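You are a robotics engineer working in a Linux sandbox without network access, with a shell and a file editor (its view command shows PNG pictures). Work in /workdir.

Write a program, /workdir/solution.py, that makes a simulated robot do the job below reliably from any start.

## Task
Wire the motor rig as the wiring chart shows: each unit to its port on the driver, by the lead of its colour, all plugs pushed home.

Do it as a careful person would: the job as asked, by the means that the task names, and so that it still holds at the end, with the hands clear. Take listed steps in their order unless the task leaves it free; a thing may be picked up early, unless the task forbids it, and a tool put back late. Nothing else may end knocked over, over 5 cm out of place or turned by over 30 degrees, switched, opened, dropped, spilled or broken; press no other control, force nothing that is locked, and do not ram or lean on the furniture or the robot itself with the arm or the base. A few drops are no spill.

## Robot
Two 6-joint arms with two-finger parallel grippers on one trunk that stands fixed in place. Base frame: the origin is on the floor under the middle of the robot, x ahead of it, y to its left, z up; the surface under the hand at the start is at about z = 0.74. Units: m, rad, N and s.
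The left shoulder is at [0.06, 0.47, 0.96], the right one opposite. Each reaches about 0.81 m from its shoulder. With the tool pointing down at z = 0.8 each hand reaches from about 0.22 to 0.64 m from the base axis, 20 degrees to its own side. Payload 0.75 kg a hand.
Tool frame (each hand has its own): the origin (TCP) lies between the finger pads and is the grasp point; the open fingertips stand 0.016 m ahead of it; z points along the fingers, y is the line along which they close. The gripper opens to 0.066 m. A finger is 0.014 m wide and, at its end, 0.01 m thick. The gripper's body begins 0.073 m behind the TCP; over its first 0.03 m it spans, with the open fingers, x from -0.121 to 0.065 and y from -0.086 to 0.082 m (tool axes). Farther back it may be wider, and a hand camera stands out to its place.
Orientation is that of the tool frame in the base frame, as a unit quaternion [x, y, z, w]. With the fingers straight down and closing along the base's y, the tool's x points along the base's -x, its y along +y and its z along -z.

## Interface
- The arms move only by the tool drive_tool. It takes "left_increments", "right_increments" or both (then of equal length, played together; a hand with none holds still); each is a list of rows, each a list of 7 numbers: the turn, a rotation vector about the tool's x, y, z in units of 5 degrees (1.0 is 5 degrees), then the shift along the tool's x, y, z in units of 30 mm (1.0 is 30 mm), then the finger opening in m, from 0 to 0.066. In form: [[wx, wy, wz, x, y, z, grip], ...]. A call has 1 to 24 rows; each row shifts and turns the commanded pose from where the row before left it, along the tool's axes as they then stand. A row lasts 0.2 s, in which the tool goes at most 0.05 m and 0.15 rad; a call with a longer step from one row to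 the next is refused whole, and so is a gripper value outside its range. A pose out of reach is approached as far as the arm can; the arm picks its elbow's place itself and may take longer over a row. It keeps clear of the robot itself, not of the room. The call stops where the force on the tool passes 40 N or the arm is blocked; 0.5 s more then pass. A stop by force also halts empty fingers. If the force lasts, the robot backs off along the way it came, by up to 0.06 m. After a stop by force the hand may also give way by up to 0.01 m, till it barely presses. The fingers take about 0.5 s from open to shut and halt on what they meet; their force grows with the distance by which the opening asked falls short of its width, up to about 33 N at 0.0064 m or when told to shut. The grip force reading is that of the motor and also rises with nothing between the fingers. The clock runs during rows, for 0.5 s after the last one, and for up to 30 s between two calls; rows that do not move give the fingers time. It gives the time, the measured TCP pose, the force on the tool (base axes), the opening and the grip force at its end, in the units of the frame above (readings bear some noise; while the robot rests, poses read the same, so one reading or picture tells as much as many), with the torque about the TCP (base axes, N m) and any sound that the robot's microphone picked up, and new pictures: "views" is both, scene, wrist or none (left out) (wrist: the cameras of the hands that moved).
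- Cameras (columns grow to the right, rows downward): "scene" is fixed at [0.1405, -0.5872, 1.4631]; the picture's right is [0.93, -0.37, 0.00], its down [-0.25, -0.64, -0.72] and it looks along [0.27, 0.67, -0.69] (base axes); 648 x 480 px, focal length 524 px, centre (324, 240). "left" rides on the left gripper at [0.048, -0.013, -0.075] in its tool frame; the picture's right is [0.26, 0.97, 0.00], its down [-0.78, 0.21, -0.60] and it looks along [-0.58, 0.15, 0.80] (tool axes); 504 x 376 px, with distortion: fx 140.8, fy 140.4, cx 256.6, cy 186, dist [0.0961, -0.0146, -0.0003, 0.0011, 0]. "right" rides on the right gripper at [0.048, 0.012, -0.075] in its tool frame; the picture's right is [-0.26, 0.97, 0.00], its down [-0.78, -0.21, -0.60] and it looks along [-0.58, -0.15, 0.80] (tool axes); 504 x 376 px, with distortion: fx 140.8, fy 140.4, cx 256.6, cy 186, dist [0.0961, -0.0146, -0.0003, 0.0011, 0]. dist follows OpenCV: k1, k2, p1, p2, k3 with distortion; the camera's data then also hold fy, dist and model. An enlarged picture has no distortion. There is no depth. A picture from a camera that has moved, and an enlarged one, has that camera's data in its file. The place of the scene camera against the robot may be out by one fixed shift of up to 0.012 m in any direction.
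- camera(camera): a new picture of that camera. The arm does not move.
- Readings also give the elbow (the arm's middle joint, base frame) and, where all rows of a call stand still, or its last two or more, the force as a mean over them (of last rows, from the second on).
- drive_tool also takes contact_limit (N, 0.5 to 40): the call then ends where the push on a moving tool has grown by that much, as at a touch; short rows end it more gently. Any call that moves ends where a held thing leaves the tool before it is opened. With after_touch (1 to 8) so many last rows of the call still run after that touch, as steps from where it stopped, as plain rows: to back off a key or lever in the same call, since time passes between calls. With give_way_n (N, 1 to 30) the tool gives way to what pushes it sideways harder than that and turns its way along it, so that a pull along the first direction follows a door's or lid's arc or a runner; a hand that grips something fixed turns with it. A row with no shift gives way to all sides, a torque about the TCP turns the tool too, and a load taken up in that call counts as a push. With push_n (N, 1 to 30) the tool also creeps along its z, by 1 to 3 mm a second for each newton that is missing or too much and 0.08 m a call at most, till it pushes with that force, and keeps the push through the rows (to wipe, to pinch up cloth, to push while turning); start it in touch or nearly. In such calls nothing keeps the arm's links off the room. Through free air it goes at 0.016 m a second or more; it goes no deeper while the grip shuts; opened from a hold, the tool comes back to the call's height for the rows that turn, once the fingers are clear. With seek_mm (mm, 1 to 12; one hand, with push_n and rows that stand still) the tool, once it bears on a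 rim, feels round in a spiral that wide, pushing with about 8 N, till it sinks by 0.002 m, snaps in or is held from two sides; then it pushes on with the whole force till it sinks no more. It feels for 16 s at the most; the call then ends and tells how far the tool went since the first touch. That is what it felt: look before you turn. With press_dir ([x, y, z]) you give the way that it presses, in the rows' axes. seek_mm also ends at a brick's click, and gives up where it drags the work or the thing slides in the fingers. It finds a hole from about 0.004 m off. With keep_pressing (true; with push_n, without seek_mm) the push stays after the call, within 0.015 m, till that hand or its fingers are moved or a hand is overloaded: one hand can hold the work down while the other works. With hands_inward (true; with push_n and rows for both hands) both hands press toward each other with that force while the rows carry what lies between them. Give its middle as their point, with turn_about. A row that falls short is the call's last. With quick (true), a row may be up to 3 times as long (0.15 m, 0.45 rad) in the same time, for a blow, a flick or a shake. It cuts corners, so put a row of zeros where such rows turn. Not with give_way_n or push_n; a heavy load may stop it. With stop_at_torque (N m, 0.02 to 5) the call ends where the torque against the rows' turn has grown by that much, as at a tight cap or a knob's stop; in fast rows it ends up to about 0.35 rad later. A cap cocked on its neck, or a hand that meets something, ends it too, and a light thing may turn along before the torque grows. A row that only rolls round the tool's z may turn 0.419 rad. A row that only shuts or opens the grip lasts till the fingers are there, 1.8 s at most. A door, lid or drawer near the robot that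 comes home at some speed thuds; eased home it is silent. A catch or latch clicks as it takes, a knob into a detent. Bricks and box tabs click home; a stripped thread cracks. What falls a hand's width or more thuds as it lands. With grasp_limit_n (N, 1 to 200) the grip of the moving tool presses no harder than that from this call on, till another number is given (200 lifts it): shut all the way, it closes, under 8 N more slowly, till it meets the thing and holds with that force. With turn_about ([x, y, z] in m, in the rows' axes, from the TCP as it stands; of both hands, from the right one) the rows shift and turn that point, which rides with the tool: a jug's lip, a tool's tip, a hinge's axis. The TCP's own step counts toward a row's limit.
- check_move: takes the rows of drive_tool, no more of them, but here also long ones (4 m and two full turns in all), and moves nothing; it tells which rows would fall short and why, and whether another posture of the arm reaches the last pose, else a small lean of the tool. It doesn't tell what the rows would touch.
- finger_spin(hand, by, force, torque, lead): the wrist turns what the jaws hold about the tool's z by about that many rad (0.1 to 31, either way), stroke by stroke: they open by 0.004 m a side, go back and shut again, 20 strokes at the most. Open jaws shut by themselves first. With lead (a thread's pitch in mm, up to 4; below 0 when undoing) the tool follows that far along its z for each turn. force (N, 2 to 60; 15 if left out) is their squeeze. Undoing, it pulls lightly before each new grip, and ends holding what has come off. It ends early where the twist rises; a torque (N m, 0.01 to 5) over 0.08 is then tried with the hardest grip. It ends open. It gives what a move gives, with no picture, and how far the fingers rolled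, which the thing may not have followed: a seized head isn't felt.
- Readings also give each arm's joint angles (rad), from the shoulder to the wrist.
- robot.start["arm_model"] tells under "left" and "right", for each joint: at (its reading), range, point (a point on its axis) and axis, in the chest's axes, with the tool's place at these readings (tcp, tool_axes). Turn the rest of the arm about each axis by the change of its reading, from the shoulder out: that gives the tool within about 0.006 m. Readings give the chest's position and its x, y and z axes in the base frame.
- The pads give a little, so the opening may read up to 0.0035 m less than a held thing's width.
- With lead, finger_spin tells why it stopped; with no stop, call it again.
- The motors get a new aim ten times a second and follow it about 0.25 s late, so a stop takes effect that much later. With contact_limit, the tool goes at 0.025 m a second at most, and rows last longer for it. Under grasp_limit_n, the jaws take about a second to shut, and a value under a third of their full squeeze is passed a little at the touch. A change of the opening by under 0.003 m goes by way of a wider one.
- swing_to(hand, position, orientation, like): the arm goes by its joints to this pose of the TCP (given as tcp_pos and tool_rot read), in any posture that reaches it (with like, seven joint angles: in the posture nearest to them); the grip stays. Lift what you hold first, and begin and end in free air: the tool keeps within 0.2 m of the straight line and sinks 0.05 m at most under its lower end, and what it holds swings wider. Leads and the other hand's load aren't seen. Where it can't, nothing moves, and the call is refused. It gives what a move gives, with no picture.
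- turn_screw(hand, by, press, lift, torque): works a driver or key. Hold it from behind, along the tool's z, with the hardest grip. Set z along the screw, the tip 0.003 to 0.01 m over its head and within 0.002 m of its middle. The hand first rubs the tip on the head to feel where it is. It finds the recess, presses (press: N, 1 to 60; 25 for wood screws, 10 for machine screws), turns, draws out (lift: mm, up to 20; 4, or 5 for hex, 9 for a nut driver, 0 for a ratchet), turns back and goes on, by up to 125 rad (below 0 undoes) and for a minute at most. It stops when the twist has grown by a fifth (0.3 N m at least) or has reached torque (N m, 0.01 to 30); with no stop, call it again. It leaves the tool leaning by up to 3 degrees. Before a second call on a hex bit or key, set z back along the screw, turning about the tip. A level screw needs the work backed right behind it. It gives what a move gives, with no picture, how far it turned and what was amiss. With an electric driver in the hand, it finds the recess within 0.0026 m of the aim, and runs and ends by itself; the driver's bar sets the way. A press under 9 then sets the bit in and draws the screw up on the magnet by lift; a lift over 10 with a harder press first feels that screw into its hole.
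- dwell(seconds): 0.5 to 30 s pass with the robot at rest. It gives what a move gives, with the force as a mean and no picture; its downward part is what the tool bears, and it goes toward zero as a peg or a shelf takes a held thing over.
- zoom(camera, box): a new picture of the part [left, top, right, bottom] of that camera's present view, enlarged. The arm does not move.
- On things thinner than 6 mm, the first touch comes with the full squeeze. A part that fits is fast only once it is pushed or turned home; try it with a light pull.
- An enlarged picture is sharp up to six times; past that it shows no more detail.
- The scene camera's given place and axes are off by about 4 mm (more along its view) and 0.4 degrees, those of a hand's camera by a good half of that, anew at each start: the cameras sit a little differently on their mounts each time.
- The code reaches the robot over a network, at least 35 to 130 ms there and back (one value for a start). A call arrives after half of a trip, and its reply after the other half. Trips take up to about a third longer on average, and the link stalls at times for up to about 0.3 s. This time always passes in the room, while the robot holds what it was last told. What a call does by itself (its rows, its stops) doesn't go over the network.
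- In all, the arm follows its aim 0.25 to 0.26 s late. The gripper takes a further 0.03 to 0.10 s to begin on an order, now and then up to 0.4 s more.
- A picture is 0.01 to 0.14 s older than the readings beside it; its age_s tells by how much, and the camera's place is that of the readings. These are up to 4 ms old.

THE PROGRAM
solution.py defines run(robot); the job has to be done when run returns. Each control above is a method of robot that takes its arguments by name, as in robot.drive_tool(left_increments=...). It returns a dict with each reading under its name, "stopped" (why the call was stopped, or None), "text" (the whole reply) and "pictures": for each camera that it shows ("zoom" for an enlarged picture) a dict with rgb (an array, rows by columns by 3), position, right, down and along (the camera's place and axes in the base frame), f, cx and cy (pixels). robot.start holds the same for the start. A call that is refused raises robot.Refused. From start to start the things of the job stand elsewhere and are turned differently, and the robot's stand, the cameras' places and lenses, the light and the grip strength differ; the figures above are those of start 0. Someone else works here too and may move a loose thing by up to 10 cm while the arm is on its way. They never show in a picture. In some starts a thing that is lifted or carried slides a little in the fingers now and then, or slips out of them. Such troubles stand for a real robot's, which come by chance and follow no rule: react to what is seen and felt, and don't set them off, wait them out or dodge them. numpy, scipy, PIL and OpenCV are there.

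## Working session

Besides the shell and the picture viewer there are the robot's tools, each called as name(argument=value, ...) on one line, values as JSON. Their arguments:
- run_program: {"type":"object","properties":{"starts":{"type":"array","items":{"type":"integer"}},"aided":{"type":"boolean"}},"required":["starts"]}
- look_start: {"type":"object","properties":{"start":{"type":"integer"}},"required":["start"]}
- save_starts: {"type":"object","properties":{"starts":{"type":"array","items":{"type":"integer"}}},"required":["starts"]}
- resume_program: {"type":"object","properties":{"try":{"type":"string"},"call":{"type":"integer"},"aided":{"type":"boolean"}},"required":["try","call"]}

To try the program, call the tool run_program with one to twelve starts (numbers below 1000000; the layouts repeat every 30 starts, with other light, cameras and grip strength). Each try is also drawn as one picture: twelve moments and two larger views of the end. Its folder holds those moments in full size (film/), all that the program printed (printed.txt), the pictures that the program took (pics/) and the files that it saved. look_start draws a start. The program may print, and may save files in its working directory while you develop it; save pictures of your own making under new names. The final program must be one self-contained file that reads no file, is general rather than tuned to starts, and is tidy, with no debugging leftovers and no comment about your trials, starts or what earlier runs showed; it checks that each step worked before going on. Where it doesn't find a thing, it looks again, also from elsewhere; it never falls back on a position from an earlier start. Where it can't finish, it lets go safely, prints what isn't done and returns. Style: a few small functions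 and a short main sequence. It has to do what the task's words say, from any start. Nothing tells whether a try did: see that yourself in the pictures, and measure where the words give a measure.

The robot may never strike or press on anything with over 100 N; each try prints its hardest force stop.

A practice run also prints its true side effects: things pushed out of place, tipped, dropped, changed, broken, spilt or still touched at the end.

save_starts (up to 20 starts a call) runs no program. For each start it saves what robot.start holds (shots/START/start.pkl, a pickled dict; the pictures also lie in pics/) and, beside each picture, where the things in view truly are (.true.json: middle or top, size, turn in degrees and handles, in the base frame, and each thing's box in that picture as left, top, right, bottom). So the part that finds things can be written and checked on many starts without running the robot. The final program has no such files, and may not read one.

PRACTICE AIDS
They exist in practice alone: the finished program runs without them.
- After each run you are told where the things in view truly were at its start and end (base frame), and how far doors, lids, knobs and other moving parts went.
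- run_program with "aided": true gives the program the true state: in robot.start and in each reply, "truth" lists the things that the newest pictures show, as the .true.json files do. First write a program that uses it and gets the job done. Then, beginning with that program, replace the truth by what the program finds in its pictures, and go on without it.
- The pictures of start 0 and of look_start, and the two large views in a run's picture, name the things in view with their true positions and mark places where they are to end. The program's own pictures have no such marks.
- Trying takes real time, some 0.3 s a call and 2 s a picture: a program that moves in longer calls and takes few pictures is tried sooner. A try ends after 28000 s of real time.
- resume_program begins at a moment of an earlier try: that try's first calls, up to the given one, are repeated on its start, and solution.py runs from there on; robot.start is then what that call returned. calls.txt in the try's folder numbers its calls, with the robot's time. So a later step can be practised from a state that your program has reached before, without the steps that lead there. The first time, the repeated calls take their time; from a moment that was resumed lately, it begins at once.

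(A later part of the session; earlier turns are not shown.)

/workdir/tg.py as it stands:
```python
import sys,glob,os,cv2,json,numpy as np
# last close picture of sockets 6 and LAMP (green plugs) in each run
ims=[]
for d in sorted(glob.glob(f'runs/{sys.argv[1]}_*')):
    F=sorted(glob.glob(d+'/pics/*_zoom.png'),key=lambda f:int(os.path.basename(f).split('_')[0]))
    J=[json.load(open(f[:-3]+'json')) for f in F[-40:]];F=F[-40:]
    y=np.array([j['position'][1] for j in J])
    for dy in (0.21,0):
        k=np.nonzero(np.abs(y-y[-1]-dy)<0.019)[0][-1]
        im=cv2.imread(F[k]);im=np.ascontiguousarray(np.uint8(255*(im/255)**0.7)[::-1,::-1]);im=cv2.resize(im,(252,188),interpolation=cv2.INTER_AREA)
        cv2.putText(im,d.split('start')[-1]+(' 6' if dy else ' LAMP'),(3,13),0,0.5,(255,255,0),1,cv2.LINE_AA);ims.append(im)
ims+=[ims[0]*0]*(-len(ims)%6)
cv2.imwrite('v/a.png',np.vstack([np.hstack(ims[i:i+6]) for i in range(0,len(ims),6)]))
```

View /workdir/v/a.png

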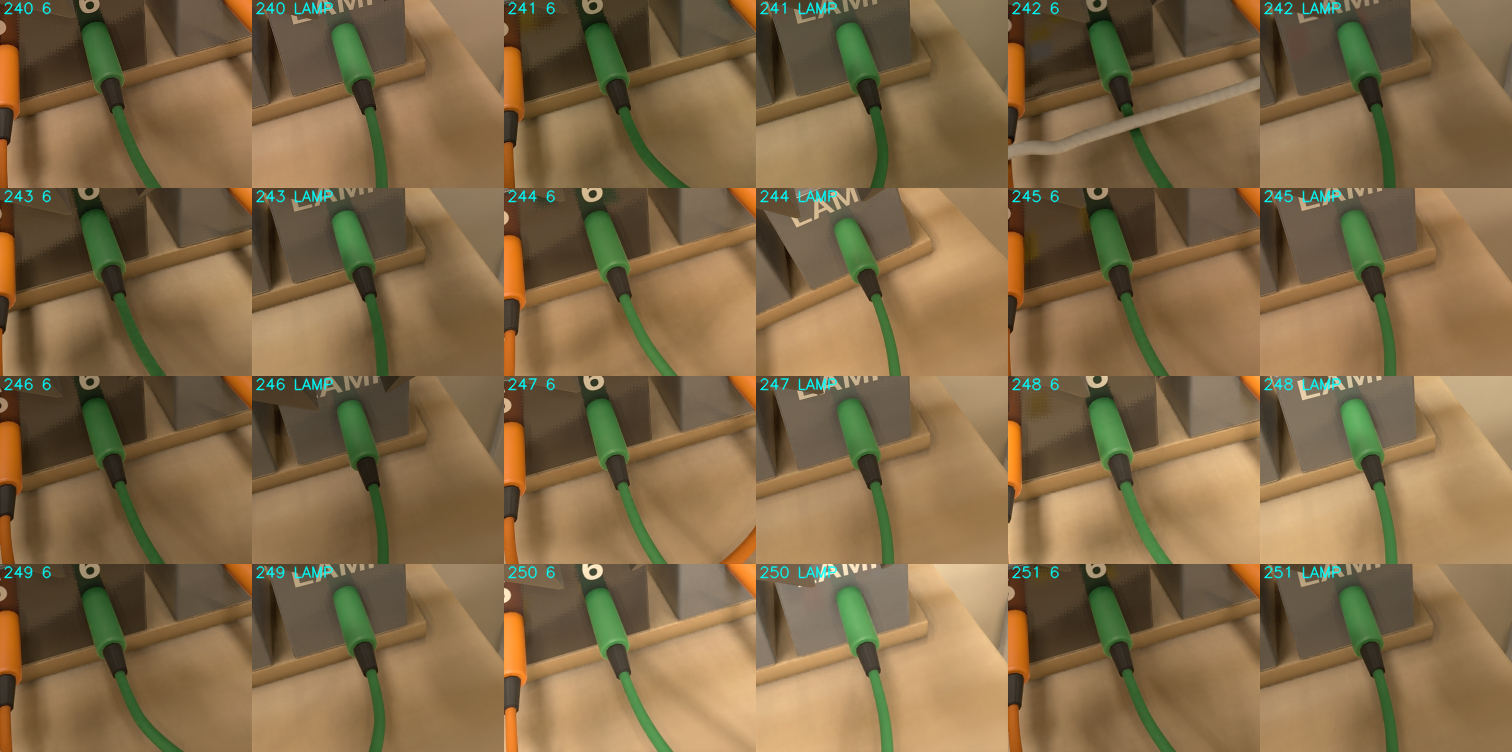

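run_program(starts=[252,253,254,255,256,257,258,259,260])

```text
start 252: the program ran to its end; ended at 1065 s after 664 calls; force stops 0; side effects: none; picture: runs/031_start252/film.png
truly, at the start (base frame, m): red lead middle [0.293, 0.152, 0.743]; red plug middle [0.403, 0.138, 0.746], turned -109.0 degrees; red plug middle [0.389, 0.096, 0.746], turned -108.0 degrees; yellow lead middle [0.306, -0.145, 0.743]; yellow plug middle [0.406, -0.097, 0.746], turned -76.0 degrees; yellow plug middle [0.417, -0.14, 0.746], turned -76.0 degrees; blue lead middle [0.364, 0.181, 0.743]; blue plug middle [0.463, 0.189, 0.746], turned -76.0 degrees; blue plug middle [0.473, 0.146, 0.746], turned -76.0 degrees; orange lead middle [0.254, -0.237, 0.744]; orange plug middle [0.361, -0.2, 0.746], turned -82.0 degrees; orange plug middle [0.363, -0.245, 0.746], turned -83.0 degrees; white lead middle [0.348, 0.076, 0.743]; white plug middle [0.459, 0.068, 0.746], turned -109.0 degrees; white plug middle [0.445, 0.027, 0.746], turned -109.0 degrees; green lead middle [0.325, -0.239, 0.744]
truly, at the end (base frame, m): red lead middle [0.414, 0.178, 0.764]; red plug middle [0.506, 0.28, 0.785], turned -90.0 degrees; red plug middle [0.506, 0.07, 0.785], turned -90.0 degrees; yellow lead middle [0.439, 0.102, 0.773]; yellow plug middle [0.506, -0.01, 0.786], turned -90.0 degrees; blue lead middle [0.417, 0.12, 0.764]; blue plug middle [0.506, 0.14, 0.785], turned -90.0 degrees; blue plug middle [0.506, 0.03, 0.785], turned -90.0 degrees; orange lead middle [0.402, -0.145, 0.763]; orange plug middle [0.506, -0.09, 0.785], turned -90.0 degrees; orange plug middle [0.506, -0.2, 0.785], turned -90.0 degrees; white lead middle [0.424, -0.168, 0.768]; white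 plug middle [0.506, -0.27, 0.785], turned 89.0 degrees; white plug middle [0.506, -0.05, 0.785], turned -90.0 degrees; green lead middle [0.415, -0.235, 0.763]; green plug middle [0.506, -0.13, 0.785], turned -90.0 degrees
Setback: something is under the fingers
All twelve plugs are home.

start 253: the program ran to its end; ended at 874 s after 627 calls; force stops 0; side effects: none; picture: runs/031_start253/film.png
truly, at the start (base frame, m): red lead middle [0.35, 0.077, 0.743]; red plug middle [0.433, 0.151, 0.746], turned -60.0 degrees; red plug middle [0.455, 0.113, 0.746], turned -60.0 degrees; yellow lead middle [0.369, -0.035, 0.748]; yellow plug middle [0.464, -0.088, 0.746], turned -127.0 degrees; yellow plug middle [0.437, -0.123, 0.746], turned -127.0 degrees; blue lead middle [0.354, 0.24, 0.743]; blue plug middle [0.457, 0.281, 0.746], turned -80.0 degrees; blue plug middle [0.465, 0.238, 0.746], turned -80.0 degrees; orange lead middle [0.313, -0.311, 0.743]; orange plug middle [0.422, -0.328, 0.746], turned -110.0 degrees; orange plug middle [0.407, -0.369, 0.746], turned -110.0 degrees; white lead middle [0.275, -0.055, 0.743]; white plug middle [0.369, 0.005, 0.746], turned -69.0 degrees; white plug middle [0.384, -0.036, 0.746], turned -69.0 degrees; green lead middle [0.352, -0.149, 0.743]
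truly, at the end (base frame, m): red lead middle [0.413, 0.172, 0.766]; red plug middle [0.506, 0.28, 0.785], turned -89.0 degrees; red plug middle [0.506, 0.07, 0.785], turned -90.0 degrees; yellow lead middle [0.416, 0.093, 0.769]; yellow plug middle [0.506, 0.21, 0.785], turned -90.0 degrees; yellow plug middle [0.506, -0.01, 0.785], turned -90.0 degrees; blue lead middle [0.408, 0.101, 0.769]; blue plug middle [0.506, 0.03, 0.785], turned -90.0 degrees; blue plug middle [0.506, 0.14, 0.785], turned -90.0 degrees; orange lead middle [0.408, -0.151, 0.764]; orange plug middle [0.506, -0.2, 0.785], turned 90.0 degrees; orange plug middle [0.506, -0.09, 0.785], turned -90.0 degrees; white lead middle [0.419, -0.157, 0.768]; white plug middle [0.506, -0.05, 0.785], turned -90.0 degrees; white plug middle [0.506, -0.27, 0.785], turned -90.0 degrees; green lead middle [0.413, -0.229, 0.766]
Setback: the orange plug is not to be had where it was seen
Setback: another lead lies over the orange plug
Setback: another lead lies over the orange plug
All twelve plugs are home.

start 254: the program ran to its end; ended at 1662 s after 1017 calls; force stops 0; side effects: none; picture: runs/031_start254/film.png
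truly, at the start (base frame, m): red lead middle [0.361, 0.106, 0.744]; red plug middle [0.459, 0.146, 0.746], turned -86.0 degrees; red plug middle [0.476, 0.104, 0.746], turned -79.0 degrees; yellow lead middle [0.31, -0.051, 0.743]; yellow plug middle [0.417, -0.083, 0.746], turned -118.0 degrees; yellow plug middle [0.396, -0.122, 0.746], turned -118.0 degrees; blue lead middle [0.35, 0.216, 0.743]; blue plug middle [0.448, 0.268, 0.746], turned -74.0 degrees; blue plug middle [0.461, 0.226, 0.746], turned -74.0 degrees; orange lead middle [0.351, -0.362, 0.743]; orange plug middle [0.432, -0.287, 0.746], turned -59.0 degrees; orange plug middle [0.455, -0.324, 0.746], turned -59.0 degrees; white lead middle [0.332, 0.069, 0.743]; white plug middle [0.44, 0.046, 0.746], turned -109.0 degrees; white plug middle [0.422, 0.007, 0.746], turned -114.0 degrees; green lead middle [0.252, -0.211, 0.743]
truly, at the end (base frame, m): red lead middle [0.415, 0.178, 0.764]; red plug middle [0.506, 0.28, 0.785], turned -90.0 degrees; red plug middle [0.506, 0.07, 0.785], turned -90.0 degrees; yellow lead middle [0.415, 0.102, 0.775]; yellow plug middle [0.506, -0.01, 0.785], turned 90.0 degrees; yellow plug middle [0.506, 0.21, 0.785], turned 90.0 degrees; blue lead middle [0.402, 0.086, 0.763]; blue plug middle [0.506, 0.14, 0.785], turned -90.0 degrees; blue plug middle [0.506, 0.03, 0.785], turned -91.0 degrees; orange lead middle [0.404, -0.148, 0.761]; orange plug middle [0.506, -0.09, 0.785], turned -89.0 degrees; orange plug middle [0.506, -0.2, 0.785], turned -90.0 degrees; white lead middle [0.421, -0.15, 0.762]; white plug middle [0.506, -0.05, 0.785], turned -91.0 degrees; white plug middle [0.506, -0.27, 0.785], turned -91.0 degrees; green lead middle [0.415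, -0.233, 0.764]
Setback: something is under the fingers
Setback: something is under the fingers
Setback: the red plug is not to be had where it was seen
Setback: the red plug is not to be had where it was seen
All twelve plugs are home.

start 255: the program ran to its end; ended at 965 s after 607 calls; force stops 0; side effects: none; picture: runs/031_start255/film.png
truly, at the start (base frame, m): red lead middle [0.278, 0.107, 0.743]; red plug middle [0.377, 0.163, 0.746], turned -71.0 degrees; red plug middle [0.387, 0.12, 0.746], turned -74.0 degrees; yellow lead middle [0.246, -0.108, 0.744]; yellow plug middle [0.346, -0.06, 0.746], turned -74.0 degrees; yellow plug middle [0.355, -0.101, 0.746], turned -77.0 degrees; blue lead middle [0.187, 0.275, 0.742]; blue plug middle [0.296, 0.252, 0.746], turned -113.0 degrees; blue plug middle [0.278, 0.212, 0.746], turned -113.0 degrees; orange lead middle [0.149, -0.282, 0.739]; orange plug middle [0.256, -0.252, 0.746], turned -86.0 degrees; orange plug middle [0.259, -0.296, 0.746], turned -86.0 degrees; white lead middle [0.248, 0.023, 0.743]; white plug middle [0.348, 0.042, 0.746], turned -93.0 degrees; white plug middle [0.362, -0.004, 0.746], turned -100.0 degrees; green lead middle [0.263, -0.161, 0.744]
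truly, at the end (base frame, m): red lead middle [0.363, 0.174, 0.763]; red plug middle [0.456, 0.279, 0.785], turned -88.0 degrees; red plug middle [0.456, 0.07, 0.785], turned -90.0 degrees; yellow lead middle [0.399, 0.084, 0.811]; yellow plug middle [0.456, -0.01, 0.785], turned 91.0 degrees; yellow plug middle [0.456, 0.21, 0.785], turned -89.0 degrees; blue lead middle [0.36, 0.085, 0.766]; blue plug middle [0.456, 0.03, 0.785], turned -90.0 degrees; blue plug middle [0.456, 0.14, 0.785], turned -89.0 degrees; orange lead middle [0.36, -0.142, 0.779]; orange plug middle [0.456, -0.2, 0.785], turned -90.0 degrees; orange plug middle [0.456, -0.09, 0.785], turned -90.0 degrees; white lead middle [0.375, -0.149, 0.769]; white plug middle [0.456, -0.27, 0.785], turned -90.0 degrees; white plug middle [0.456, -0.05, 0.785], turned 90.0 degrees; green lead middle [0.37, -0.215, 0.766]
Setback: something is under the fingers
All twelve plugs are home.

start 256: the program ran to its end; ended at 1311 s after 854 calls; force stops 0; side effects: none; picture: runs/031_start256/film.png
truly, at the start (base frame, m): red lead middle [0.351, 0.103, 0.743]; red plug middle [0.457, 0.07, 0.746], turned -118.0 degrees; red plug middle [0.436, 0.032, 0.746], turned -118.0 degrees; yellow lead middle [0.289, -0.141, 0.743]; yellow plug middle [0.4, -0.139, 0.746], turned -100.0 degrees; yellow plug middle [0.393, -0.182, 0.746], turned -99.0 degrees; blue lead middle [0.284, 0.142, 0.744]; blue plug middle [0.389, 0.175, 0.746], turned -85.0 degrees; blue plug middle [0.395, 0.131, 0.746], turned -88.0 degrees; orange lead middle [0.353, -0.454, 0.743]; orange plug middle [0.442, -0.388, 0.746], turned -65.0 degrees; orange plug middle [0.461, -0.428, 0.746], turned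 -65.0 degrees; white lead middle [0.309, -0.112, 0.744]; white plug middle [0.398, -0.047, 0.746], turned -65.0 degrees; white plug middle [0.416, -0.087, 0.746], turned -65.0 degrees; green lead middle [0.376, -0.215, 0.743]
truly, at the end (base frame, m): red lead middle [0.413, 0.073, 0.763]; red plug middle [0.505, 0.179, 0.784], turned -88.0 degrees; red plug middle [0.506, -0.03, 0.785], turned -90.0 degrees; yellow lead middle [0.461, -0.04, 0.787]; yellow plug middle [0.506, -0.11, 0.785], turned -90.0 degrees; yellow plug middle [0.506, 0.11, 0.785], turned 75.0 degrees; blue lead middle [0.455, -0.05, 0.78]; blue plug middle [0.506, -0.07, 0.785], turned 90.0 degrees; blue plug middle [0.506, 0.04, 0.785], turned 90.0 degrees; orange lead middle [0.403, -0.239, 0.765]; orange plug middle [0.506, -0.19, 0.785], turned -90.0 degrees; orange plug middle [0.506, -0.3, 0.785], turned -90.0 degrees; white lead middle [0.455, -0.224, 0.788]; white plug middle [0.506, -0.15, 0.785], turned -90.0 degrees; white plug middle [0.506, -0.368, 0.785], turned -94.0 degrees; green lead middle [0.443, -0.333, 0.764]
Setback: the green plug has turned in the fingers
Setback: another lead lies over the yellow plug
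Setback: the right arm was stopped
All twelve plugs are home.

start 257: the program ran to its end; ended at 1047 s after 736 calls; force stops 0; side effects: none; picture: runs/031_start257/film.png
truly, at the start (base frame, m): red lead middle [0.233, 0.061, 0.742]; red plug middle [0.329, 0.116, 0.746], turned -71.0 degrees; red plug middle [0.343, 0.075, 0.746], turned -71.0 degrees; yellow lead middle [0.303, -0.014, 0.743]; yellow plug middle [0.411, -0.04, 0.746], turned -115.0 degrees; yellow plug middle [0.393, -0.08, 0.746], turned -115.0 degrees; blue lead middle [0.359, 0.155, 0.743]; blue plug middle [0.456, 0.208, 0.746], turned -70.0 degrees; blue plug middle [0.471, 0.167, 0.746], turned -70.0 degrees; orange lead middle [0.313, -0.352, 0.743]; orange plug middle [0.415, -0.31, 0.746], turned -80.0 degrees; orange plug middle [0.423, -0.354, 0.746], turned -80.0 degrees; white lead middle [0.362, 0.079, 0.745]; white plug middle [0.471, 0.102, 0.746], turned -94.0 degrees; white plug middle [0.468, 0.058, 0.746], turned -94.0 degrees; green lead middle [0.332, -0.209, 0.743]
truly, at the end (base frame, m): red lead middle [0.415, 0.175, 0.765]; red plug middle [0.506, 0.28, 0.785], turned -90.0 degrees; red plug middle [0.506, 0.07, 0.785], turned -89.0 degrees; yellow lead middle [0.422, 0.106, 0.774]; yellow plug middle [0.506, 0.21, 0.785], turned -90.0 degrees; yellow plug middle [0.506, -0.01, 0.785], turned -90.0 degrees; blue lead middle [0.403, 0.084, 0.762]; blue plug middle [0.506, 0.14, 0.785], turned -90.0 degrees; blue plug middle [0.506, 0.03, 0.785], turned -90.0 degrees; orange lead middle [0.405, -0.16, 0.763]; orange plug middle [0.506, -0.09, 0.785], turned -90.0 degrees; orange plug middle [0.506, -0.2, 0.785], turned -90.0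 degrees; white lead middle [0.424, -0.156, 0.772]; white plug middle [0.506, -0.27, 0.785], turned -90.0 degrees; white plug middle [0.506, -0.05, 0.785], turned -90.0 degrees; green lead middle [0.415, -0.236, 0.765]
Setback: the blue plug is not seen in the fingers
Setback: the left arm was stopped
All twelve plugs are home.

start 258: the program ran to its end; ended at 814 s after 589 calls; force stops 0; side effects: none; picture: runs/031_start258/film.png
truly, at the start (base frame, m): red lead middle [0.345, 0.147, 0.743]; red plug middle [0.449, 0.186, 0.746], turned -81.0 degrees; red plug middle [0.456, 0.143, 0.746], turned -81.0 degrees; yellow lead middle [0.348, -0.082, 0.743]; yellow plug middle [0.453, -0.048, 0.746], turned -83.0 degrees; yellow plug middle [0.458, -0.091, 0.746], turned -83.0 degrees; blue lead middle [0.259, 0.211, 0.743]; blue plug middle [0.367, 0.235, 0.746], turned -89.0 degrees; blue plug middle [0.368, 0.191, 0.746], turned -89.0 degrees; orange lead middle [0.233, -0.25, 0.743]; orange plug middle [0.344, -0.261, 0.746], turned -112.0 degrees; orange plug middle [0.328, -0.307, 0.746], turned -105.0 degrees; white lead middle [0.318, 0.011, 0.743]; white plug middle [0.419, 0.055, 0.746], turned -78.0 degrees; white plug middle [0.429, 0.012, 0.746], turned -78.0 degrees; green lead middle [0.298, -0.221, 0.743]
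truly, at the end (base frame, m): red lead middle [0.413, 0.176, 0.763]; red plug middle [0.506, 0.28, 0.785], turned -90.0 degrees; red plug middle [0.506, 0.07, 0.785], turned -91.0 degrees; yellow lead middle [0.416, 0.1, 0.764]; yellow plug middle [0.506, 0.21, 0.785], turned -90.0 degrees; yellow plug middle [0.506, -0.01, 0.785], turned -90.0 degrees; blue lead middle [0.411, 0.084, 0.766]; blue plug middle [0.506, 0.03, 0.785], turned -90.0 degrees; blue plug middle [0.506, 0.14, 0.785], turned -90.0 degrees; orange lead middle [0.402, -0.144, 0.765]; orange plug middle [0.506, -0.09, 0.785], turned -90.0 degrees; orange plug middle [0.506, -0.2, 0.785], turned -91.0 degrees; white lead middle [0.416, -0.16, 0.765]; white plug middle [0.506, -0.05, 0.785], turned -90.0 degrees; white plug middle [0.506, -0.27, 0.785], turned -90.0 degrees; green lead middle [0.415, -0.235, 0.763]
All twelve plugs are home.

start 259: the program ran to its end; ended at 963 s after 661 calls; force stops 0; side effects: none; picture: runs/031_start259/film.png
truly, at the start (base frame, m): red lead middle [0.299, 0.199, 0.745]; red plug middle [0.381, 0.261, 0.746], turned -72.0 degrees; red plug middle [0.413, 0.227, 0.746], turned -69.0 degrees; yellow lead middle [0.302, 0.061, 0.743]; yellow plug middle [0.412, 0.046, 0.746], turned -109.0 degrees; yellow plug middle [0.398, 0.004, 0.746], turned -109.0 degrees; blue lead middle [0.254, 0.372, 0.743]; blue plug middle [0.364, 0.386, 0.746], turned -94.0 degrees; blue plug middle [0.361, 0.342, 0.746], turned -94.0 degrees; orange lead middle [0.31, -0.196, 0.743]; orange plug middle [0.419, -0.175, 0.746], turned -90.0 degrees; orange plug middle [0.419, -0.219, 0.746], turned -90.0 degrees; white lead middle [0.282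, 0.157, 0.743]; white plug middle [0.392, 0.148, 0.746], turned -105.0 degrees; white plug middle [0.38, 0.105, 0.746], turned -105.0 degrees; green lead middle [0.233, -0.032, 0.743]
truly, at the end (base frame, m): red lead middle [0.363, 0.272, 0.765]; red plug middle [0.455, 0.38, 0.785], turned -88.0 degrees; red plug middle [0.456, 0.17, 0.785], turned -90.0 degrees; yellow lead middle [0.37, 0.192, 0.769]; yellow plug middle [0.455, 0.31, 0.785], turned -89.0 degrees; yellow plug middle [0.456, 0.09, 0.785], turned -90.0 degrees; blue lead middle [0.357, 0.193, 0.77]; blue plug middle [0.456, 0.13, 0.785], turned -90.0 degrees; blue plug middle [0.456, 0.24, 0.785], turned -90.0 degrees; orange lead middle [0.352, -0.048, 0.765]; orange plug middle [0.456, 0.01, 0.785], turned -90.0 degrees; orange plug middle [0.456, -0.1, 0.785], turned -90.0 degrees; white lead middle [0.363, -0.064, 0.771]; white plug middle [0.455, 0.049, 0.785], turned -86.0 degrees; white plug middle [0.456, -0.17, 0.785], turned -91.0 degrees; green lead middle [0.365, -0.134, 0.764]
Setback: another lead lies over the blue plug
All twelve plugs are home.

start 260: the program ran to its end; ended at 829 s after 563 calls; force stops 0; side effects: none; picture: runs/031_start260/film.png
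truly, at the start (base frame, m): red lead middle [0.331, 0.151, 0.743]; red plug middle [0.444, 0.136, 0.746], turned -129.0 degrees; red plug middle [0.417, 0.102, 0.746], turned -129.0 degrees; yellow lead middle [0.311, -0.085, 0.743]; yellow plug middle [0.421, -0.069, 0.746], turned -93.0 degrees; yellow plug middle [0.418, -0.113, 0.746], turned -93.0 degrees; blue lead middle [0.217, 0.204, 0.741]; blue plug middle [0.327, 0.22, 0.746], turned -93.0 degrees; blue plug middle [0.325, 0.177, 0.746], turned -93.0 degrees; orange lead middle [0.279, -0.256, 0.744]; orange plug middle [0.388, -0.276, 0.746], turned -107.0 degrees; orange plug middle [0.373, -0.313, 0.746], turned -115.0 degrees; white lead middle [0.291, 0.025, 0.743]; white plug middle [0.401, 0.037, 0.746], turned -95.0 degrees; white plug middle [0.397, -0.007, 0.746], turned -95.0 degrees; green lead middle [0.257, -0.196, 0.743]
truly, at the end (base frame, m): red lead middle [0.415, 0.167, 0.765]; red plug middle [0.506, 0.28, 0.785], turned -90.0 degrees; red plug middle [0.506, 0.07, 0.786], turned -90.0 degrees; yellow lead middle [0.433, 0.1, 0.769]; yellow plug middle [0.506, -0.01, 0.785], turned -90.0 degrees; yellow plug middle [0.506, 0.21, 0.785], turned -90.0 degrees; blue lead middle [0.401, 0.084, 0.765]; blue plug middle [0.506, 0.14, 0.785], turned -90.0 degrees; blue plug middle [0.506, 0.03, 0.785], turned -90.0 degrees; orange lead middle [0.408, -0.161, 0.766]; orange plug middle [0.506, -0.09, 0.785], turned -90.0 degrees; orange plug middle [0.506, -0.2, 0.785], turned -91.0 degrees; white lead middle [0.414, -0.16, 0.772]; white plug middle [0.506, -0.05, 0.785], turned -90.0 degrees; white plug middle [0.506, -0.27, 0.785], turned -91.0 degrees; green lead middle [0.417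, -0.227, 0.769]
All twelve plugs are home.
```

```bash
cd /workdir; python3 tg.py 031; cat > ti.py <<'E'
import sys,glob,os,cv2,numpy as np
# the close picture of each socket in the last inspection of these runs
ims=[]
for r in sys.argv[1:]:
    F=sorted(glob.glob(f'runs/{r}/pics/*_zoom.png'),key=lambda f:int(os.path.basename(f).split('_')[0]))[-34::3]
    for f in F:
        im=cv2.imread(f);im=np.ascontiguousarray(np.uint8(255*(im/255)**0.7)[::-1,::-1]);im=cv2.resize(im,(252,188),interpolation=cv2.INTER_AREA)
        cv2.putText(im,r.split('start')[-1]+' #'+os.path.basename(f).split('_')[0],(3,183),0,0.5,(255,255,0),1,cv2.LINE_AA);ims.append(im)
cv2.imwrite('v/b.png',np.vstack([np.hstack(ims[i:i+6]) for i in range(0,len(ims),6)]))
E
python3 ti.py 031_start252 031_start256
```

```text
(no output)
```

View /workdir/v/b.png

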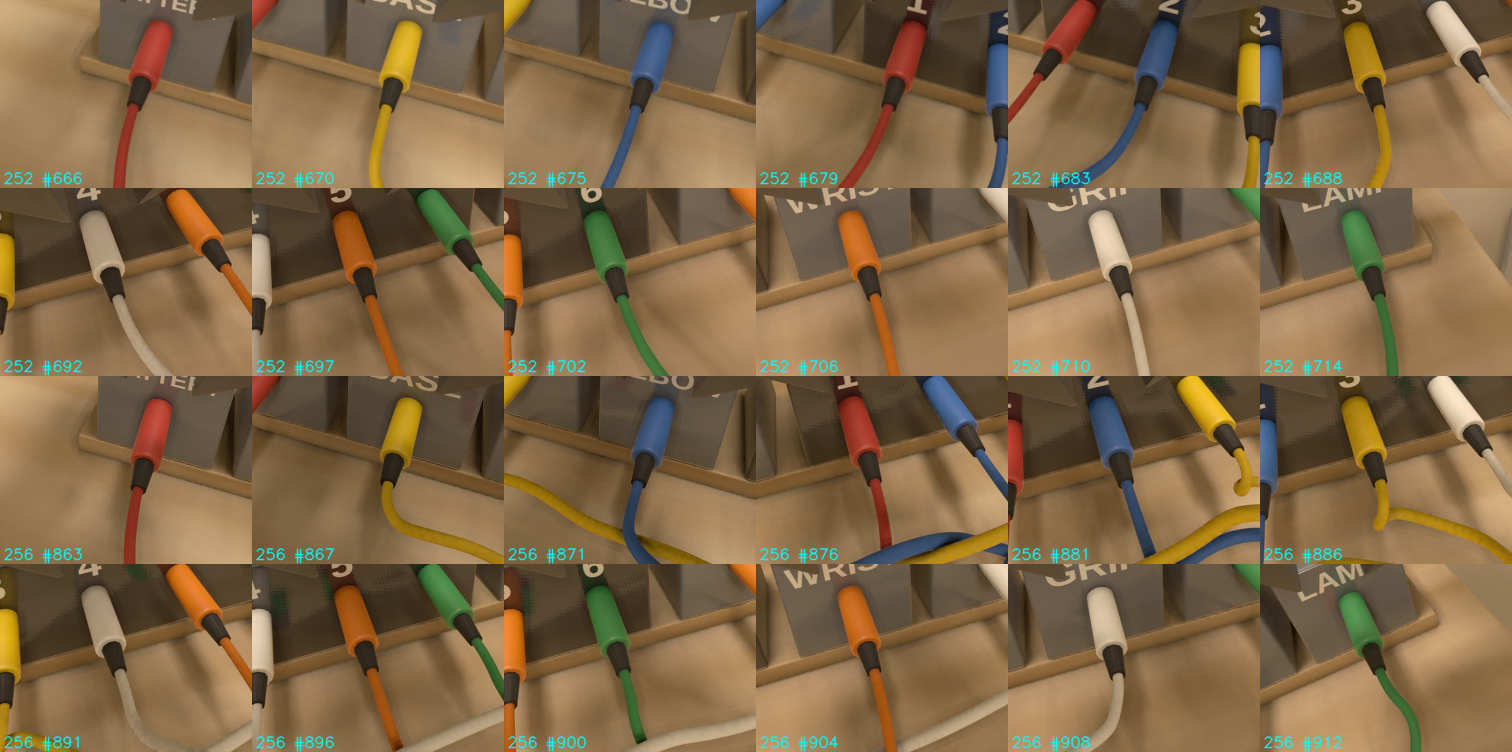

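View /workdir/v/a.png

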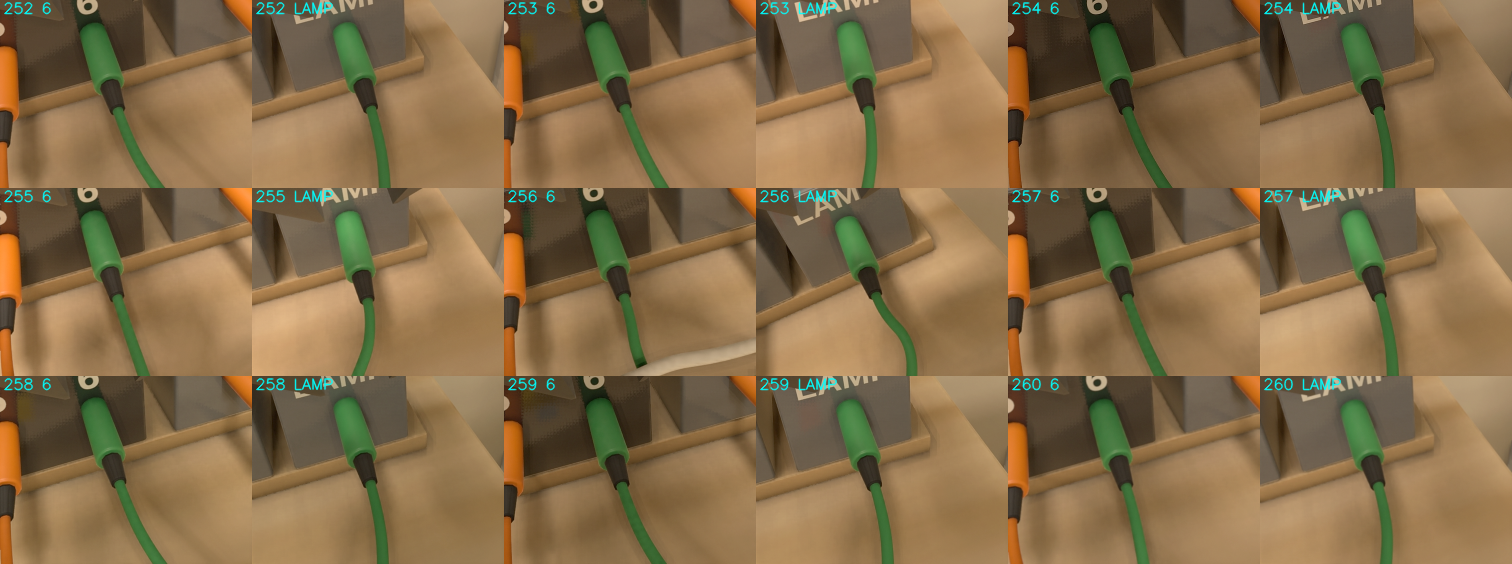

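run_program(starts=[261,262,263,264,265,266,267,268,269])

```text
start 261: the program ran to its end; ended at 1041 s after 722 calls; force stops 0; side effects: none; picture: runs/032_start261/film.png
truly, at the start (base frame, m): red lead middle [0.26, 0.143, 0.745]; red plug middle [0.345, 0.213, 0.746], turned -66.0 degrees; red plug middle [0.367, 0.174, 0.746], turned -61.0 degrees; yellow lead middle [0.275, 0.027, 0.743]; yellow plug middle [0.384, 0.009, 0.746], turned -111.0 degrees; yellow plug middle [0.369, -0.033, 0.746], turned -111.0 degrees; blue lead middle [0.256, 0.261, 0.743]; blue plug middle [0.349, 0.322, 0.746], turned -68.0 degrees; blue plug middle [0.365, 0.281, 0.746], turned -68.0 degrees; orange lead middle [0.246, -0.286, 0.743]; orange plug middle [0.355, -0.264, 0.746], turned -90.0 degrees; orange plug middle [0.355, -0.308, 0.746], turned -90.0 degrees; white lead middle [0.237, 0.124, 0.743]; white plug middle [0.343, 0.094, 0.746], turned -117.0 degrees; white plug middle [0.324, 0.054, 0.746], turned -114.0 degrees; green lead middle [0.234, -0.124, 0.743]
truly, at the end (base frame, m): red lead middle [0.418, 0.169, 0.781]; red plug middle [0.455, 0.328, 0.785], turned -84.0 degrees; red plug middle [0.456, 0.12, 0.785], turned -89.0 degrees; yellow lead middle [0.373, 0.145, 0.777]; yellow plug middle [0.456, 0.26, 0.785], turned -90.0 degrees; yellow plug middle [0.456, 0.04, 0.785], turned -90.0 degrees; blue lead middle [0.359, 0.141, 0.768]; blue plug middle [0.456, 0.08, 0.785], turned -90.0 degrees; blue plug middle [0.456, 0.19, 0.785], turned -90.0 degrees; orange lead middle [0.358, -0.098, 0.77]; orange plug middle [0.456, -0.15, 0.785], turned 90.0 degrees; orange plug middle [0.456, -0.04, 0.785], turned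 -90.0 degrees; white lead middle [0.419, -0.057, 0.786]; white plug middle [0.455, -0.217, 0.785], turned -103.0 degrees; white plug middle [0.455, 0.001, 0.785], turned -94.0 degrees; green lead middle [0.364, -0.184, 0.763]
Setback: the orange plug is not to be had where it was seen
Setback: the fingers do not hold the white plug alone
All twelve plugs are home.

start 262: the program ran to its end; ended at 1143 s after 797 calls; force stops 0; side effects: none; picture: runs/032_start262/film.png
truly, at the start (base frame, m): red lead middle [0.262, 0.164, 0.743]; red plug middle [0.371, 0.14, 0.746], turned -114.0 degrees; red plug middle [0.353, 0.099, 0.746], turned -114.0 degrees; yellow lead middle [0.276, -0.052, 0.743]; yellow plug middle [0.386, -0.046, 0.746], turned -98.0 degrees; yellow plug middle [0.381, -0.089, 0.746], turned -100.0 degrees; blue lead middle [0.336, 0.303, 0.743]; blue plug middle [0.435, 0.254, 0.746], turned -128.0 degrees; blue plug middle [0.408, 0.219, 0.746], turned -128.0 degrees; orange lead middle [0.361, -0.274, 0.743]; orange plug middle [0.469, -0.302, 0.746], turned -116.0 degrees; orange plug middle [0.449, -0.342, 0.746], turned -116.0 degrees; white lead middle [0.353, -0.048, 0.743]; white plug middle [0.448, 0.012, 0.746], turned -69.0 degrees; white plug middle [0.461, -0.032, 0.746], turned -67.0 degrees; green lead middle [0.365, -0.133, 0.743]
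truly, at the end (base frame, m): red lead middle [0.414, 0.176, 0.765]; red plug middle [0.506, 0.28, 0.785], turned -90.0 degrees; red plug middle [0.506, 0.07, 0.785], turned -90.0 degrees; yellow lead middle [0.42, 0.099, 0.775]; yellow plug middle [0.506, 0.21, 0.785], turned 91.0 degrees; yellow plug middle [0.506, -0.01, 0.785], turned -90.0 degrees; blue lead middle [0.411, 0.086, 0.763]; blue plug middle [0.506, 0.03, 0.784], turned -90.0 degrees; blue plug middle [0.506, 0.14, 0.785], turned -90.0 degrees; orange lead middle [0.41, -0.156, 0.763]; orange plug middle [0.506, -0.2, 0.785], turned -90.0 degrees; orange plug middle [0.506, -0.09, 0.785], turned -90.0 degrees; white lead middle [0.424, -0.143, 0.767]; white plug middle [0.506, -0.05, 0.785], turned -90.0 degrees; white plug middle [0.506, -0.27, 0.785], turned -90.0 degrees; green lead middle [0.416, -0.241, 0.763]
Setback: the fingers do not hold the orange plug alone
Setback: something is under the fingers
Setback: the right arm was stopped
Setback: the right arm was stopped
Setback: the right arm was stopped
Setback: the left arm was stopped
Setback: something is under the fingers
Setback: the right arm was stopped
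All twelve plugs are home.

start 263: the program ran to its end; ended at 1496 s after 1001 calls; force stops 0; side effects: none; picture: runs/032_start263/film.png
truly, at the start (base frame, m): red lead middle [0.237, 0.032, 0.742]; red plug middle [0.348, 0.024, 0.746], turned -106.0 degrees; red plug middle [0.336, -0.019, 0.746], turned -106.0 degrees; yellow lead middle [0.317, -0.203, 0.744]; yellow plug middle [0.424, -0.192, 0.746], turned -89.0 degrees; yellow plug middle [0.425, -0.236, 0.746], turned -89.0 degrees; blue lead middle [0.347, 0.188, 0.743]; blue plug middle [0.456, 0.166, 0.746], turned -113.0 degrees; blue plug middle [0.439, 0.126, 0.746], turned -113.0 degrees; orange lead middle [0.246, -0.425, 0.743]; orange plug middle [0.338, -0.363, 0.746], turned -68.0 degrees; orange plug middle [0.355, -0.404, 0.746], turned -68.0 degrees; white lead middle [0.369, -0.181, 0.743]; white plug middle [0.457, -0.114, 0.746], turned -64.0 degrees; white plug middle [0.476, -0.154, 0.746], turned -66.0 degrees; green lead middle [0.25, -0.301, 0.743]
truly, at the end (base frame, m): red lead middle [0.414, 0.077, 0.767]; red plug middle [0.506, 0.18, 0.785], turned -89.0 degrees; red plug middle [0.506, -0.03, 0.785], turned -90.0 degrees; yellow lead middle [0.435, 0.007, 0.77]; yellow plug middle [0.506, 0.11, 0.785], turned -90.0 degrees; yellow plug middle [0.506, -0.11, 0.785], turned -90.0 degrees; blue lead middle [0.417, 0.005, 0.763]; blue plug middle [0.506, -0.07, 0.785], turned -90.0 degrees; blue plug middle [0.506, 0.04, 0.785], turned -90.0 degrees; orange lead middle [0.402, -0.245, 0.765]; orange plug middle [0.506, -0.19, 0.785], turned -90.0 degrees; orange plug middle [0.506, -0.3, 0.785], turned -90.0 degrees; white lead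 middle [0.421, -0.257, 0.765]; white plug middle [0.506, -0.37, 0.785], turned -90.0 degrees; white plug middle [0.506, -0.15, 0.785], turned 90.0 degrees; green lead middle [0.418, -0.331, 0.768]
All twelve plugs are home.

start 264: the program ran to its end; ended at 721 s after 550 calls; force stops 0; side effects: none; picture: runs/032_start264/film.png
truly, at the start (base frame, m): red lead middle [0.291, 0.1, 0.743]; red plug middle [0.389, 0.154, 0.746], turned -73.0 degrees; red plug middle [0.402, 0.112, 0.746], turned -73.0 degrees; yellow lead middle [0.295, -0.068, 0.743]; yellow plug middle [0.405, -0.088, 0.746], turned -111.0 degrees; yellow plug middle [0.389, -0.128, 0.746], turned -111.0 degrees; blue lead middle [0.334, 0.207, 0.743]; blue plug middle [0.44, 0.242, 0.746], turned -83.0 degrees; blue plug middle [0.445, 0.199, 0.746], turned -83.0 degrees; orange lead middle [0.322, -0.279, 0.743]; orange plug middle [0.429, -0.307, 0.746], turned -116.0 degrees; orange plug middle [0.41, -0.346, 0.746], turned -116.0 degrees; white lead middle [0.286, 0.014, 0.743]; white plug middle [0.397, 0.015, 0.746], turned -101.0 degrees; white plug middle [0.388, -0.028, 0.746], turned -101.0 degrees; green lead middle [0.293, -0.142, 0.743]
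truly, at the end (base frame, m): red lead middle [0.414, 0.174, 0.766]; red plug middle [0.506, 0.28, 0.785], turned -90.0 degrees; red plug middle [0.506, 0.07, 0.786], turned -90.0 degrees; yellow lead middle [0.414, 0.099, 0.769]; yellow plug middle [0.506, 0.21, 0.785], turned -90.0 degrees; yellow plug middle [0.506, -0.01, 0.785], turned -90.0 degrees; blue lead middle [0.402, 0.085, 0.763]; blue plug middle [0.506, 0.14, 0.785], turned -90.0 degrees; blue plug middle [0.506, 0.03, 0.785], turned -90.0 degrees; orange lead middle [0.402, -0.145, 0.763]; orange plug middle [0.506, -0.09, 0.785], turned -90.0 degrees; orange plug middle [0.506, -0.2, 0.785], turned -91.0 degrees; white lead middle [0.415, -0.16, 0.768]; white plug middle [0.506, -0.05, 0.785], turned -90.0 degrees; white plug middle [0.506, -0.27, 0.785], turned -90.0 degrees; green lead middle [0.414, -0.233, 0.768]
All twelve plugs are home.

start 265: the program ran to its end; ended at 774 s after 560 calls; force stops 0; side effects: none; picture: runs/032_start265/film.png
truly, at the start (base frame, m): red lead middle [0.238, 0.114, 0.742]; red plug middle [0.349, 0.122, 0.746], turned -97.0 degrees; red plug middle [0.343, 0.079, 0.746], turned -97.0 degrees; yellow lead middle [0.301, -0.037, 0.743]; yellow plug middle [0.412, -0.032, 0.746], turned -99.0 degrees; yellow plug middle [0.406, -0.075, 0.746], turned -99.0 degrees; blue lead middle [0.353, 0.166, 0.743]; blue plug middle [0.461, 0.139, 0.746], turned -115.0 degrees; blue plug middle [0.442, 0.1, 0.746], turned -115.0 degrees; orange lead middle [0.271, -0.263, 0.743]; orange plug middle [0.379, -0.287, 0.746], turned -114.0 degrees; orange plug middle [0.361, -0.328, 0.746], turned -114.0 degrees; white lead middle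 [0.333, 0.027, 0.743]; white plug middle [0.442, 0.045, 0.746], turned -92.0 degrees; white plug middle [0.441, 0.001, 0.746], turned -92.0 degrees; green lead middle [0.316, -0.161, 0.743]
truly, at the end (base frame, m): red lead middle [0.413, 0.176, 0.768]; red plug middle [0.506, 0.28, 0.785], turned -90.0 degrees; red plug middle [0.506, 0.07, 0.785], turned -90.0 degrees; yellow lead middle [0.414, 0.099, 0.768]; yellow plug middle [0.506, 0.21, 0.785], turned -90.0 degrees; yellow plug middle [0.506, -0.01, 0.785], turned -90.0 degrees; blue lead middle [0.402, 0.085, 0.762]; blue plug middle [0.506, 0.14, 0.785], turned -90.0 degrees; blue plug middle [0.506, 0.03, 0.785], turned -90.0 degrees; orange lead middle [0.41, -0.145, 0.766]; orange plug middle [0.506, -0.2, 0.785], turned -90.0 degrees; orange plug middle [0.506, -0.09, 0.785], turned -90.0 degrees; white lead middle [0.416, -0.159, 0.764]; white plug middle [0.506, -0.05, 0.785], turned -91.0 degrees; white plug middle [0.506, -0.27, 0.785], turned -90.0 degrees; green lead middle [0.415, -0.235, 0.763]
All twelve plugs are home.

start 266: the program ran to its end; ended at 941 s after 684 calls; force stops 0; side effects: none; picture: runs/032_start266/film.png
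truly, at the start (base frame, m): red lead middle [0.269, 0.196, 0.743]; red plug middle [0.377, 0.224, 0.746], turned -88.0 degrees; red plug middle [0.379, 0.18, 0.746], turned -88.0 degrees; yellow lead middle [0.247, -0.043, 0.743]; yellow plug middle [0.357, -0.033, 0.746], turned -96.0 degrees; yellow plug middle [0.353, -0.076, 0.746], turned -96.0 degrees; blue lead middle [0.192, 0.24, 0.742]; blue plug middle [0.277, 0.311, 0.746], turned -61.0 degrees; blue plug middle [0.298, 0.273, 0.746], turned -62.0 degrees; orange lead middle [0.272, -0.192, 0.743]; orange plug middle [0.379, -0.224, 0.746], turned -118.0 degrees; orange plug middle [0.358, -0.262, 0.746], turned -118.0 degrees; white lead middle [0.294, 0.048, 0.743]; white plug middle [0.371, 0.128, 0.746], turned -55.0 degrees; white plug middle [0.396, 0.091, 0.746], turned -55.0 degrees; green lead middle [0.27, -0.113, 0.743]
truly, at the end (base frame, m): red lead middle [0.363, 0.225, 0.766]; red plug middle [0.456, 0.33, 0.785], turned -90.0 degrees; red plug middle [0.456, 0.12, 0.785], turned -90.0 degrees; yellow lead middle [0.366, 0.146, 0.778]; yellow plug middle [0.456, 0.04, 0.785], turned 90.0 degrees; yellow plug middle [0.456, 0.26, 0.785], turned -89.0 degrees; blue lead middle [0.352, 0.137, 0.763]; blue plug middle [0.456, 0.19, 0.785], turned -90.0 degrees; blue plug middle [0.456, 0.08, 0.785], turned -90.0 degrees; orange lead middle [0.36, -0.103, 0.765]; orange plug middle [0.456, -0.15, 0.785], turned -90.0 degrees; orange plug middle [0.456, -0.04, 0.785], turned -90.0 degrees; white lead middle [0.374, -0.105, 0.766]; white plug middle [0.456, 0.0, 0.785], turned -90.0 degrees; white plug middle [0.456, -0.22, 0.785], turned -90.0 degrees; green lead middle [0.364, -0.184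, 0.764]
All twelve plugs are home.

start 267: the program ran to its end; ended at 717 s after 542 calls; force stops 0; side effects: none; picture: runs/032_start267/film.png
truly, at the start (base frame, m): red lead middle [0.27, 0.227, 0.743]; red plug middle [0.381, 0.217, 0.746], turned -106.0 degrees; red plug middle [0.368, 0.175, 0.746], turned -106.0 degrees; yellow lead middle [0.31, -0.106, 0.743]; yellow plug middle [0.403, -0.045, 0.746], turned -68.0 degrees; yellow plug middle [0.419, -0.086, 0.746], turned -68.0 degrees; blue lead middle [0.258, 0.295, 0.743]; blue plug middle [0.366, 0.318, 0.746], turned -89.0 degrees; blue plug middle [0.367, 0.274, 0.746], turned -89.0 degrees; orange lead middle [0.33, -0.243, 0.745]; orange plug middle [0.438, -0.263, 0.746], turned -109.0 degrees; orange plug middle [0.424, -0.303, 0.746], turned -118.0 degrees; white lead middle [0.289, 0.018, 0.743]; white plug middle [0.383, 0.077, 0.746], turned -69.0 degrees; white plug middle [0.398, 0.035, 0.746], turned -69.0 degrees; green lead middle [0.346, -0.256, 0.743]
truly, at the end (base frame, m): red lead middle [0.414, 0.225, 0.763]; red plug middle [0.506, 0.33, 0.785], turned -90.0 degrees; red plug middle [0.506, 0.12, 0.785], turned -90.0 degrees; yellow lead middle [0.414, 0.15, 0.77]; yellow plug middle [0.506, 0.26, 0.785], turned -90.0 degrees; yellow plug middle [0.506, 0.04, 0.785], turned -90.0 degrees; blue lead middle [0.41, 0.135, 0.765]; blue plug middle [0.506, 0.08, 0.785], turned -90.0 degrees; blue plug middle [0.506, 0.19, 0.785], turned -90.0 degrees; orange lead middle [0.402, -0.098, 0.762]; orange plug middle [0.506, -0.04, 0.785], turned -90.0 degrees; orange plug middle [0.506, -0.15, 0.785], turned -90.0 degrees; white lead middle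 [0.415, -0.11, 0.769]; white plug middle [0.506, 0.0, 0.785], turned -90.0 degrees; white plug middle [0.506, -0.22, 0.785], turned -90.0 degrees; green lead middle [0.414, -0.184, 0.765]
All twelve plugs are home.

start 268: the program ran to its end; ended at 832 s after 598 calls; force stops 0; side effects: none; picture: runs/032_start268/film.png
truly, at the start (base frame, m): red lead middle [0.276, 0.06, 0.743]; red plug middle [0.38, 0.098, 0.746], turned -81.0 degrees; red plug middle [0.387, 0.054, 0.746], turned -81.0 degrees; yellow lead middle [0.3, -0.138, 0.743]; yellow plug middle [0.412, -0.137, 0.746], turned -97.0 degrees; yellow plug middle [0.402, -0.18, 0.746], turned -107.0 degrees; blue lead middle [0.306, 0.209, 0.743]; blue plug middle [0.413, 0.237, 0.746], turned -87.0 degrees; blue plug middle [0.416, 0.193, 0.746], turned -87.0 degrees; orange lead middle [0.224, -0.365, 0.742]; orange plug middle [0.318, -0.306, 0.746], turned -70.0 degrees; orange plug middle [0.334, -0.347, 0.746], turned -70.0 degrees; white lead middle [0.31, -0.062, 0.743]; white plug middle [0.418, -0.033, 0.746], turned -85.0 degrees; white plug middle [0.418, -0.076, 0.746], turned -91.0 degrees; green lead middle [0.344, -0.228, 0.743]
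truly, at the end (base frame, m): red lead middle [0.414, 0.125, 0.762]; red plug middle [0.506, 0.23, 0.785], turned -89.0 degrees; red plug middle [0.506, 0.02, 0.785], turned -90.0 degrees; yellow lead middle [0.472, 0.075, 0.775]; yellow plug middle [0.506, -0.06, 0.785], turned -90.0 degrees; yellow plug middle [0.506, 0.16, 0.785], turned -90.0 degrees; blue lead middle [0.417, 0.015, 0.767]; blue plug middle [0.506, 0.09, 0.785], turned -90.0 degrees; blue plug middle [0.506, -0.02, 0.785], turned -90.0 degrees; orange lead middle [0.402, -0.195, 0.765]; orange plug middle [0.506, -0.14, 0.785], turned -90.0 degrees; orange plug middle [0.506, -0.25, 0.785], turned -90.0 degrees; white lead middle [0.416, -0.211, 0.765]; white plug middle [0.506, -0.1, 0.785], turned -90.0 degrees; white plug middle [0.506, -0.32, 0.785], turned -90.0 degrees; green lead middle [0.415, -0.284, 0.764]
Setback: the left arm was stopped
All twelve plugs are home.

start 269: the program ran to its end; ended at 988 s after 724 calls; force stops 0; side effects: none; picture: runs/032_start269/film.png
truly, at the start (base frame, m): red lead middle [0.305, 0.146, 0.743]; red plug middle [0.411, 0.149, 0.746], turned -104.0 degrees; red plug middle [0.411, 0.101, 0.746], turned -106.0 degrees; yellow lead middle [0.316, -0.035, 0.743]; yellow plug middle [0.425, -0.056, 0.746], turned -112.0 degrees; yellow plug middle [0.408, -0.096, 0.746], turned -112.0 degrees; blue lead middle [0.364, 0.175, 0.743]; blue plug middle [0.456, 0.237, 0.746], turned -72.0 degrees; blue plug middle [0.473, 0.195, 0.746], turned -66.0 degrees; orange lead middle [0.259, -0.348, 0.743]; orange plug middle [0.357, -0.296, 0.746], turned -73.0 degrees; orange plug middle [0.369, -0.338, 0.746], turned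 -73.0 degrees; white lead middle [0.365, 0.067, 0.743]; white plug middle [0.475, 0.079, 0.746], turned -95.0 degrees; white plug middle [0.471, 0.035, 0.746], turned -95.0 degrees; green lead middle [0.276, -0.118, 0.743]
truly, at the end (base frame, m): red lead middle [0.442, 0.178, 0.773]; red plug middle [0.506, 0.07, 0.785], turned -89.0 degrees; red plug middle [0.506, 0.28, 0.785], turned -90.0 degrees; yellow lead middle [0.415, 0.103, 0.764]; yellow plug middle [0.506, 0.21, 0.785], turned -90.0 degrees; yellow plug middle [0.505, -0.009, 0.785], turned -93.0 degrees; blue lead middle [0.404, 0.088, 0.773]; blue plug middle [0.506, 0.14, 0.785], turned -90.0 degrees; blue plug middle [0.506, 0.03, 0.785], turned 90.0 degrees; orange lead middle [0.402, -0.144, 0.765]; orange plug middle [0.506, -0.09, 0.785], turned -90.0 degrees; orange plug middle [0.506, -0.2, 0.786], turned -90.0 degrees; white lead middle [0.417, -0.16, 0.764]; white plug middle [0.506, -0.05, 0.785], turned -90.0 degrees; white plug middle [0.506, -0.27, 0.785], turned -90.0 degrees; green lead middle [0.415, -0.235, 0.764]
Setback: the left arm was stopped
Setback: the red plug does not go into socket 1
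All twelve plugs are home.
```

```bash
cd /workdir; python3 tg.py 032; python3 ti.py 032_start261; python3 - <<'E'
import cv2,numpy as np
a=cv2.imread('/workdir/v/a.png');b=cv2.imread('/workdir/v/b.png')
cv2.imwrite('/workdir/v/c.png',np.vstack([b,a]))
E
```

```text
(no output)
```

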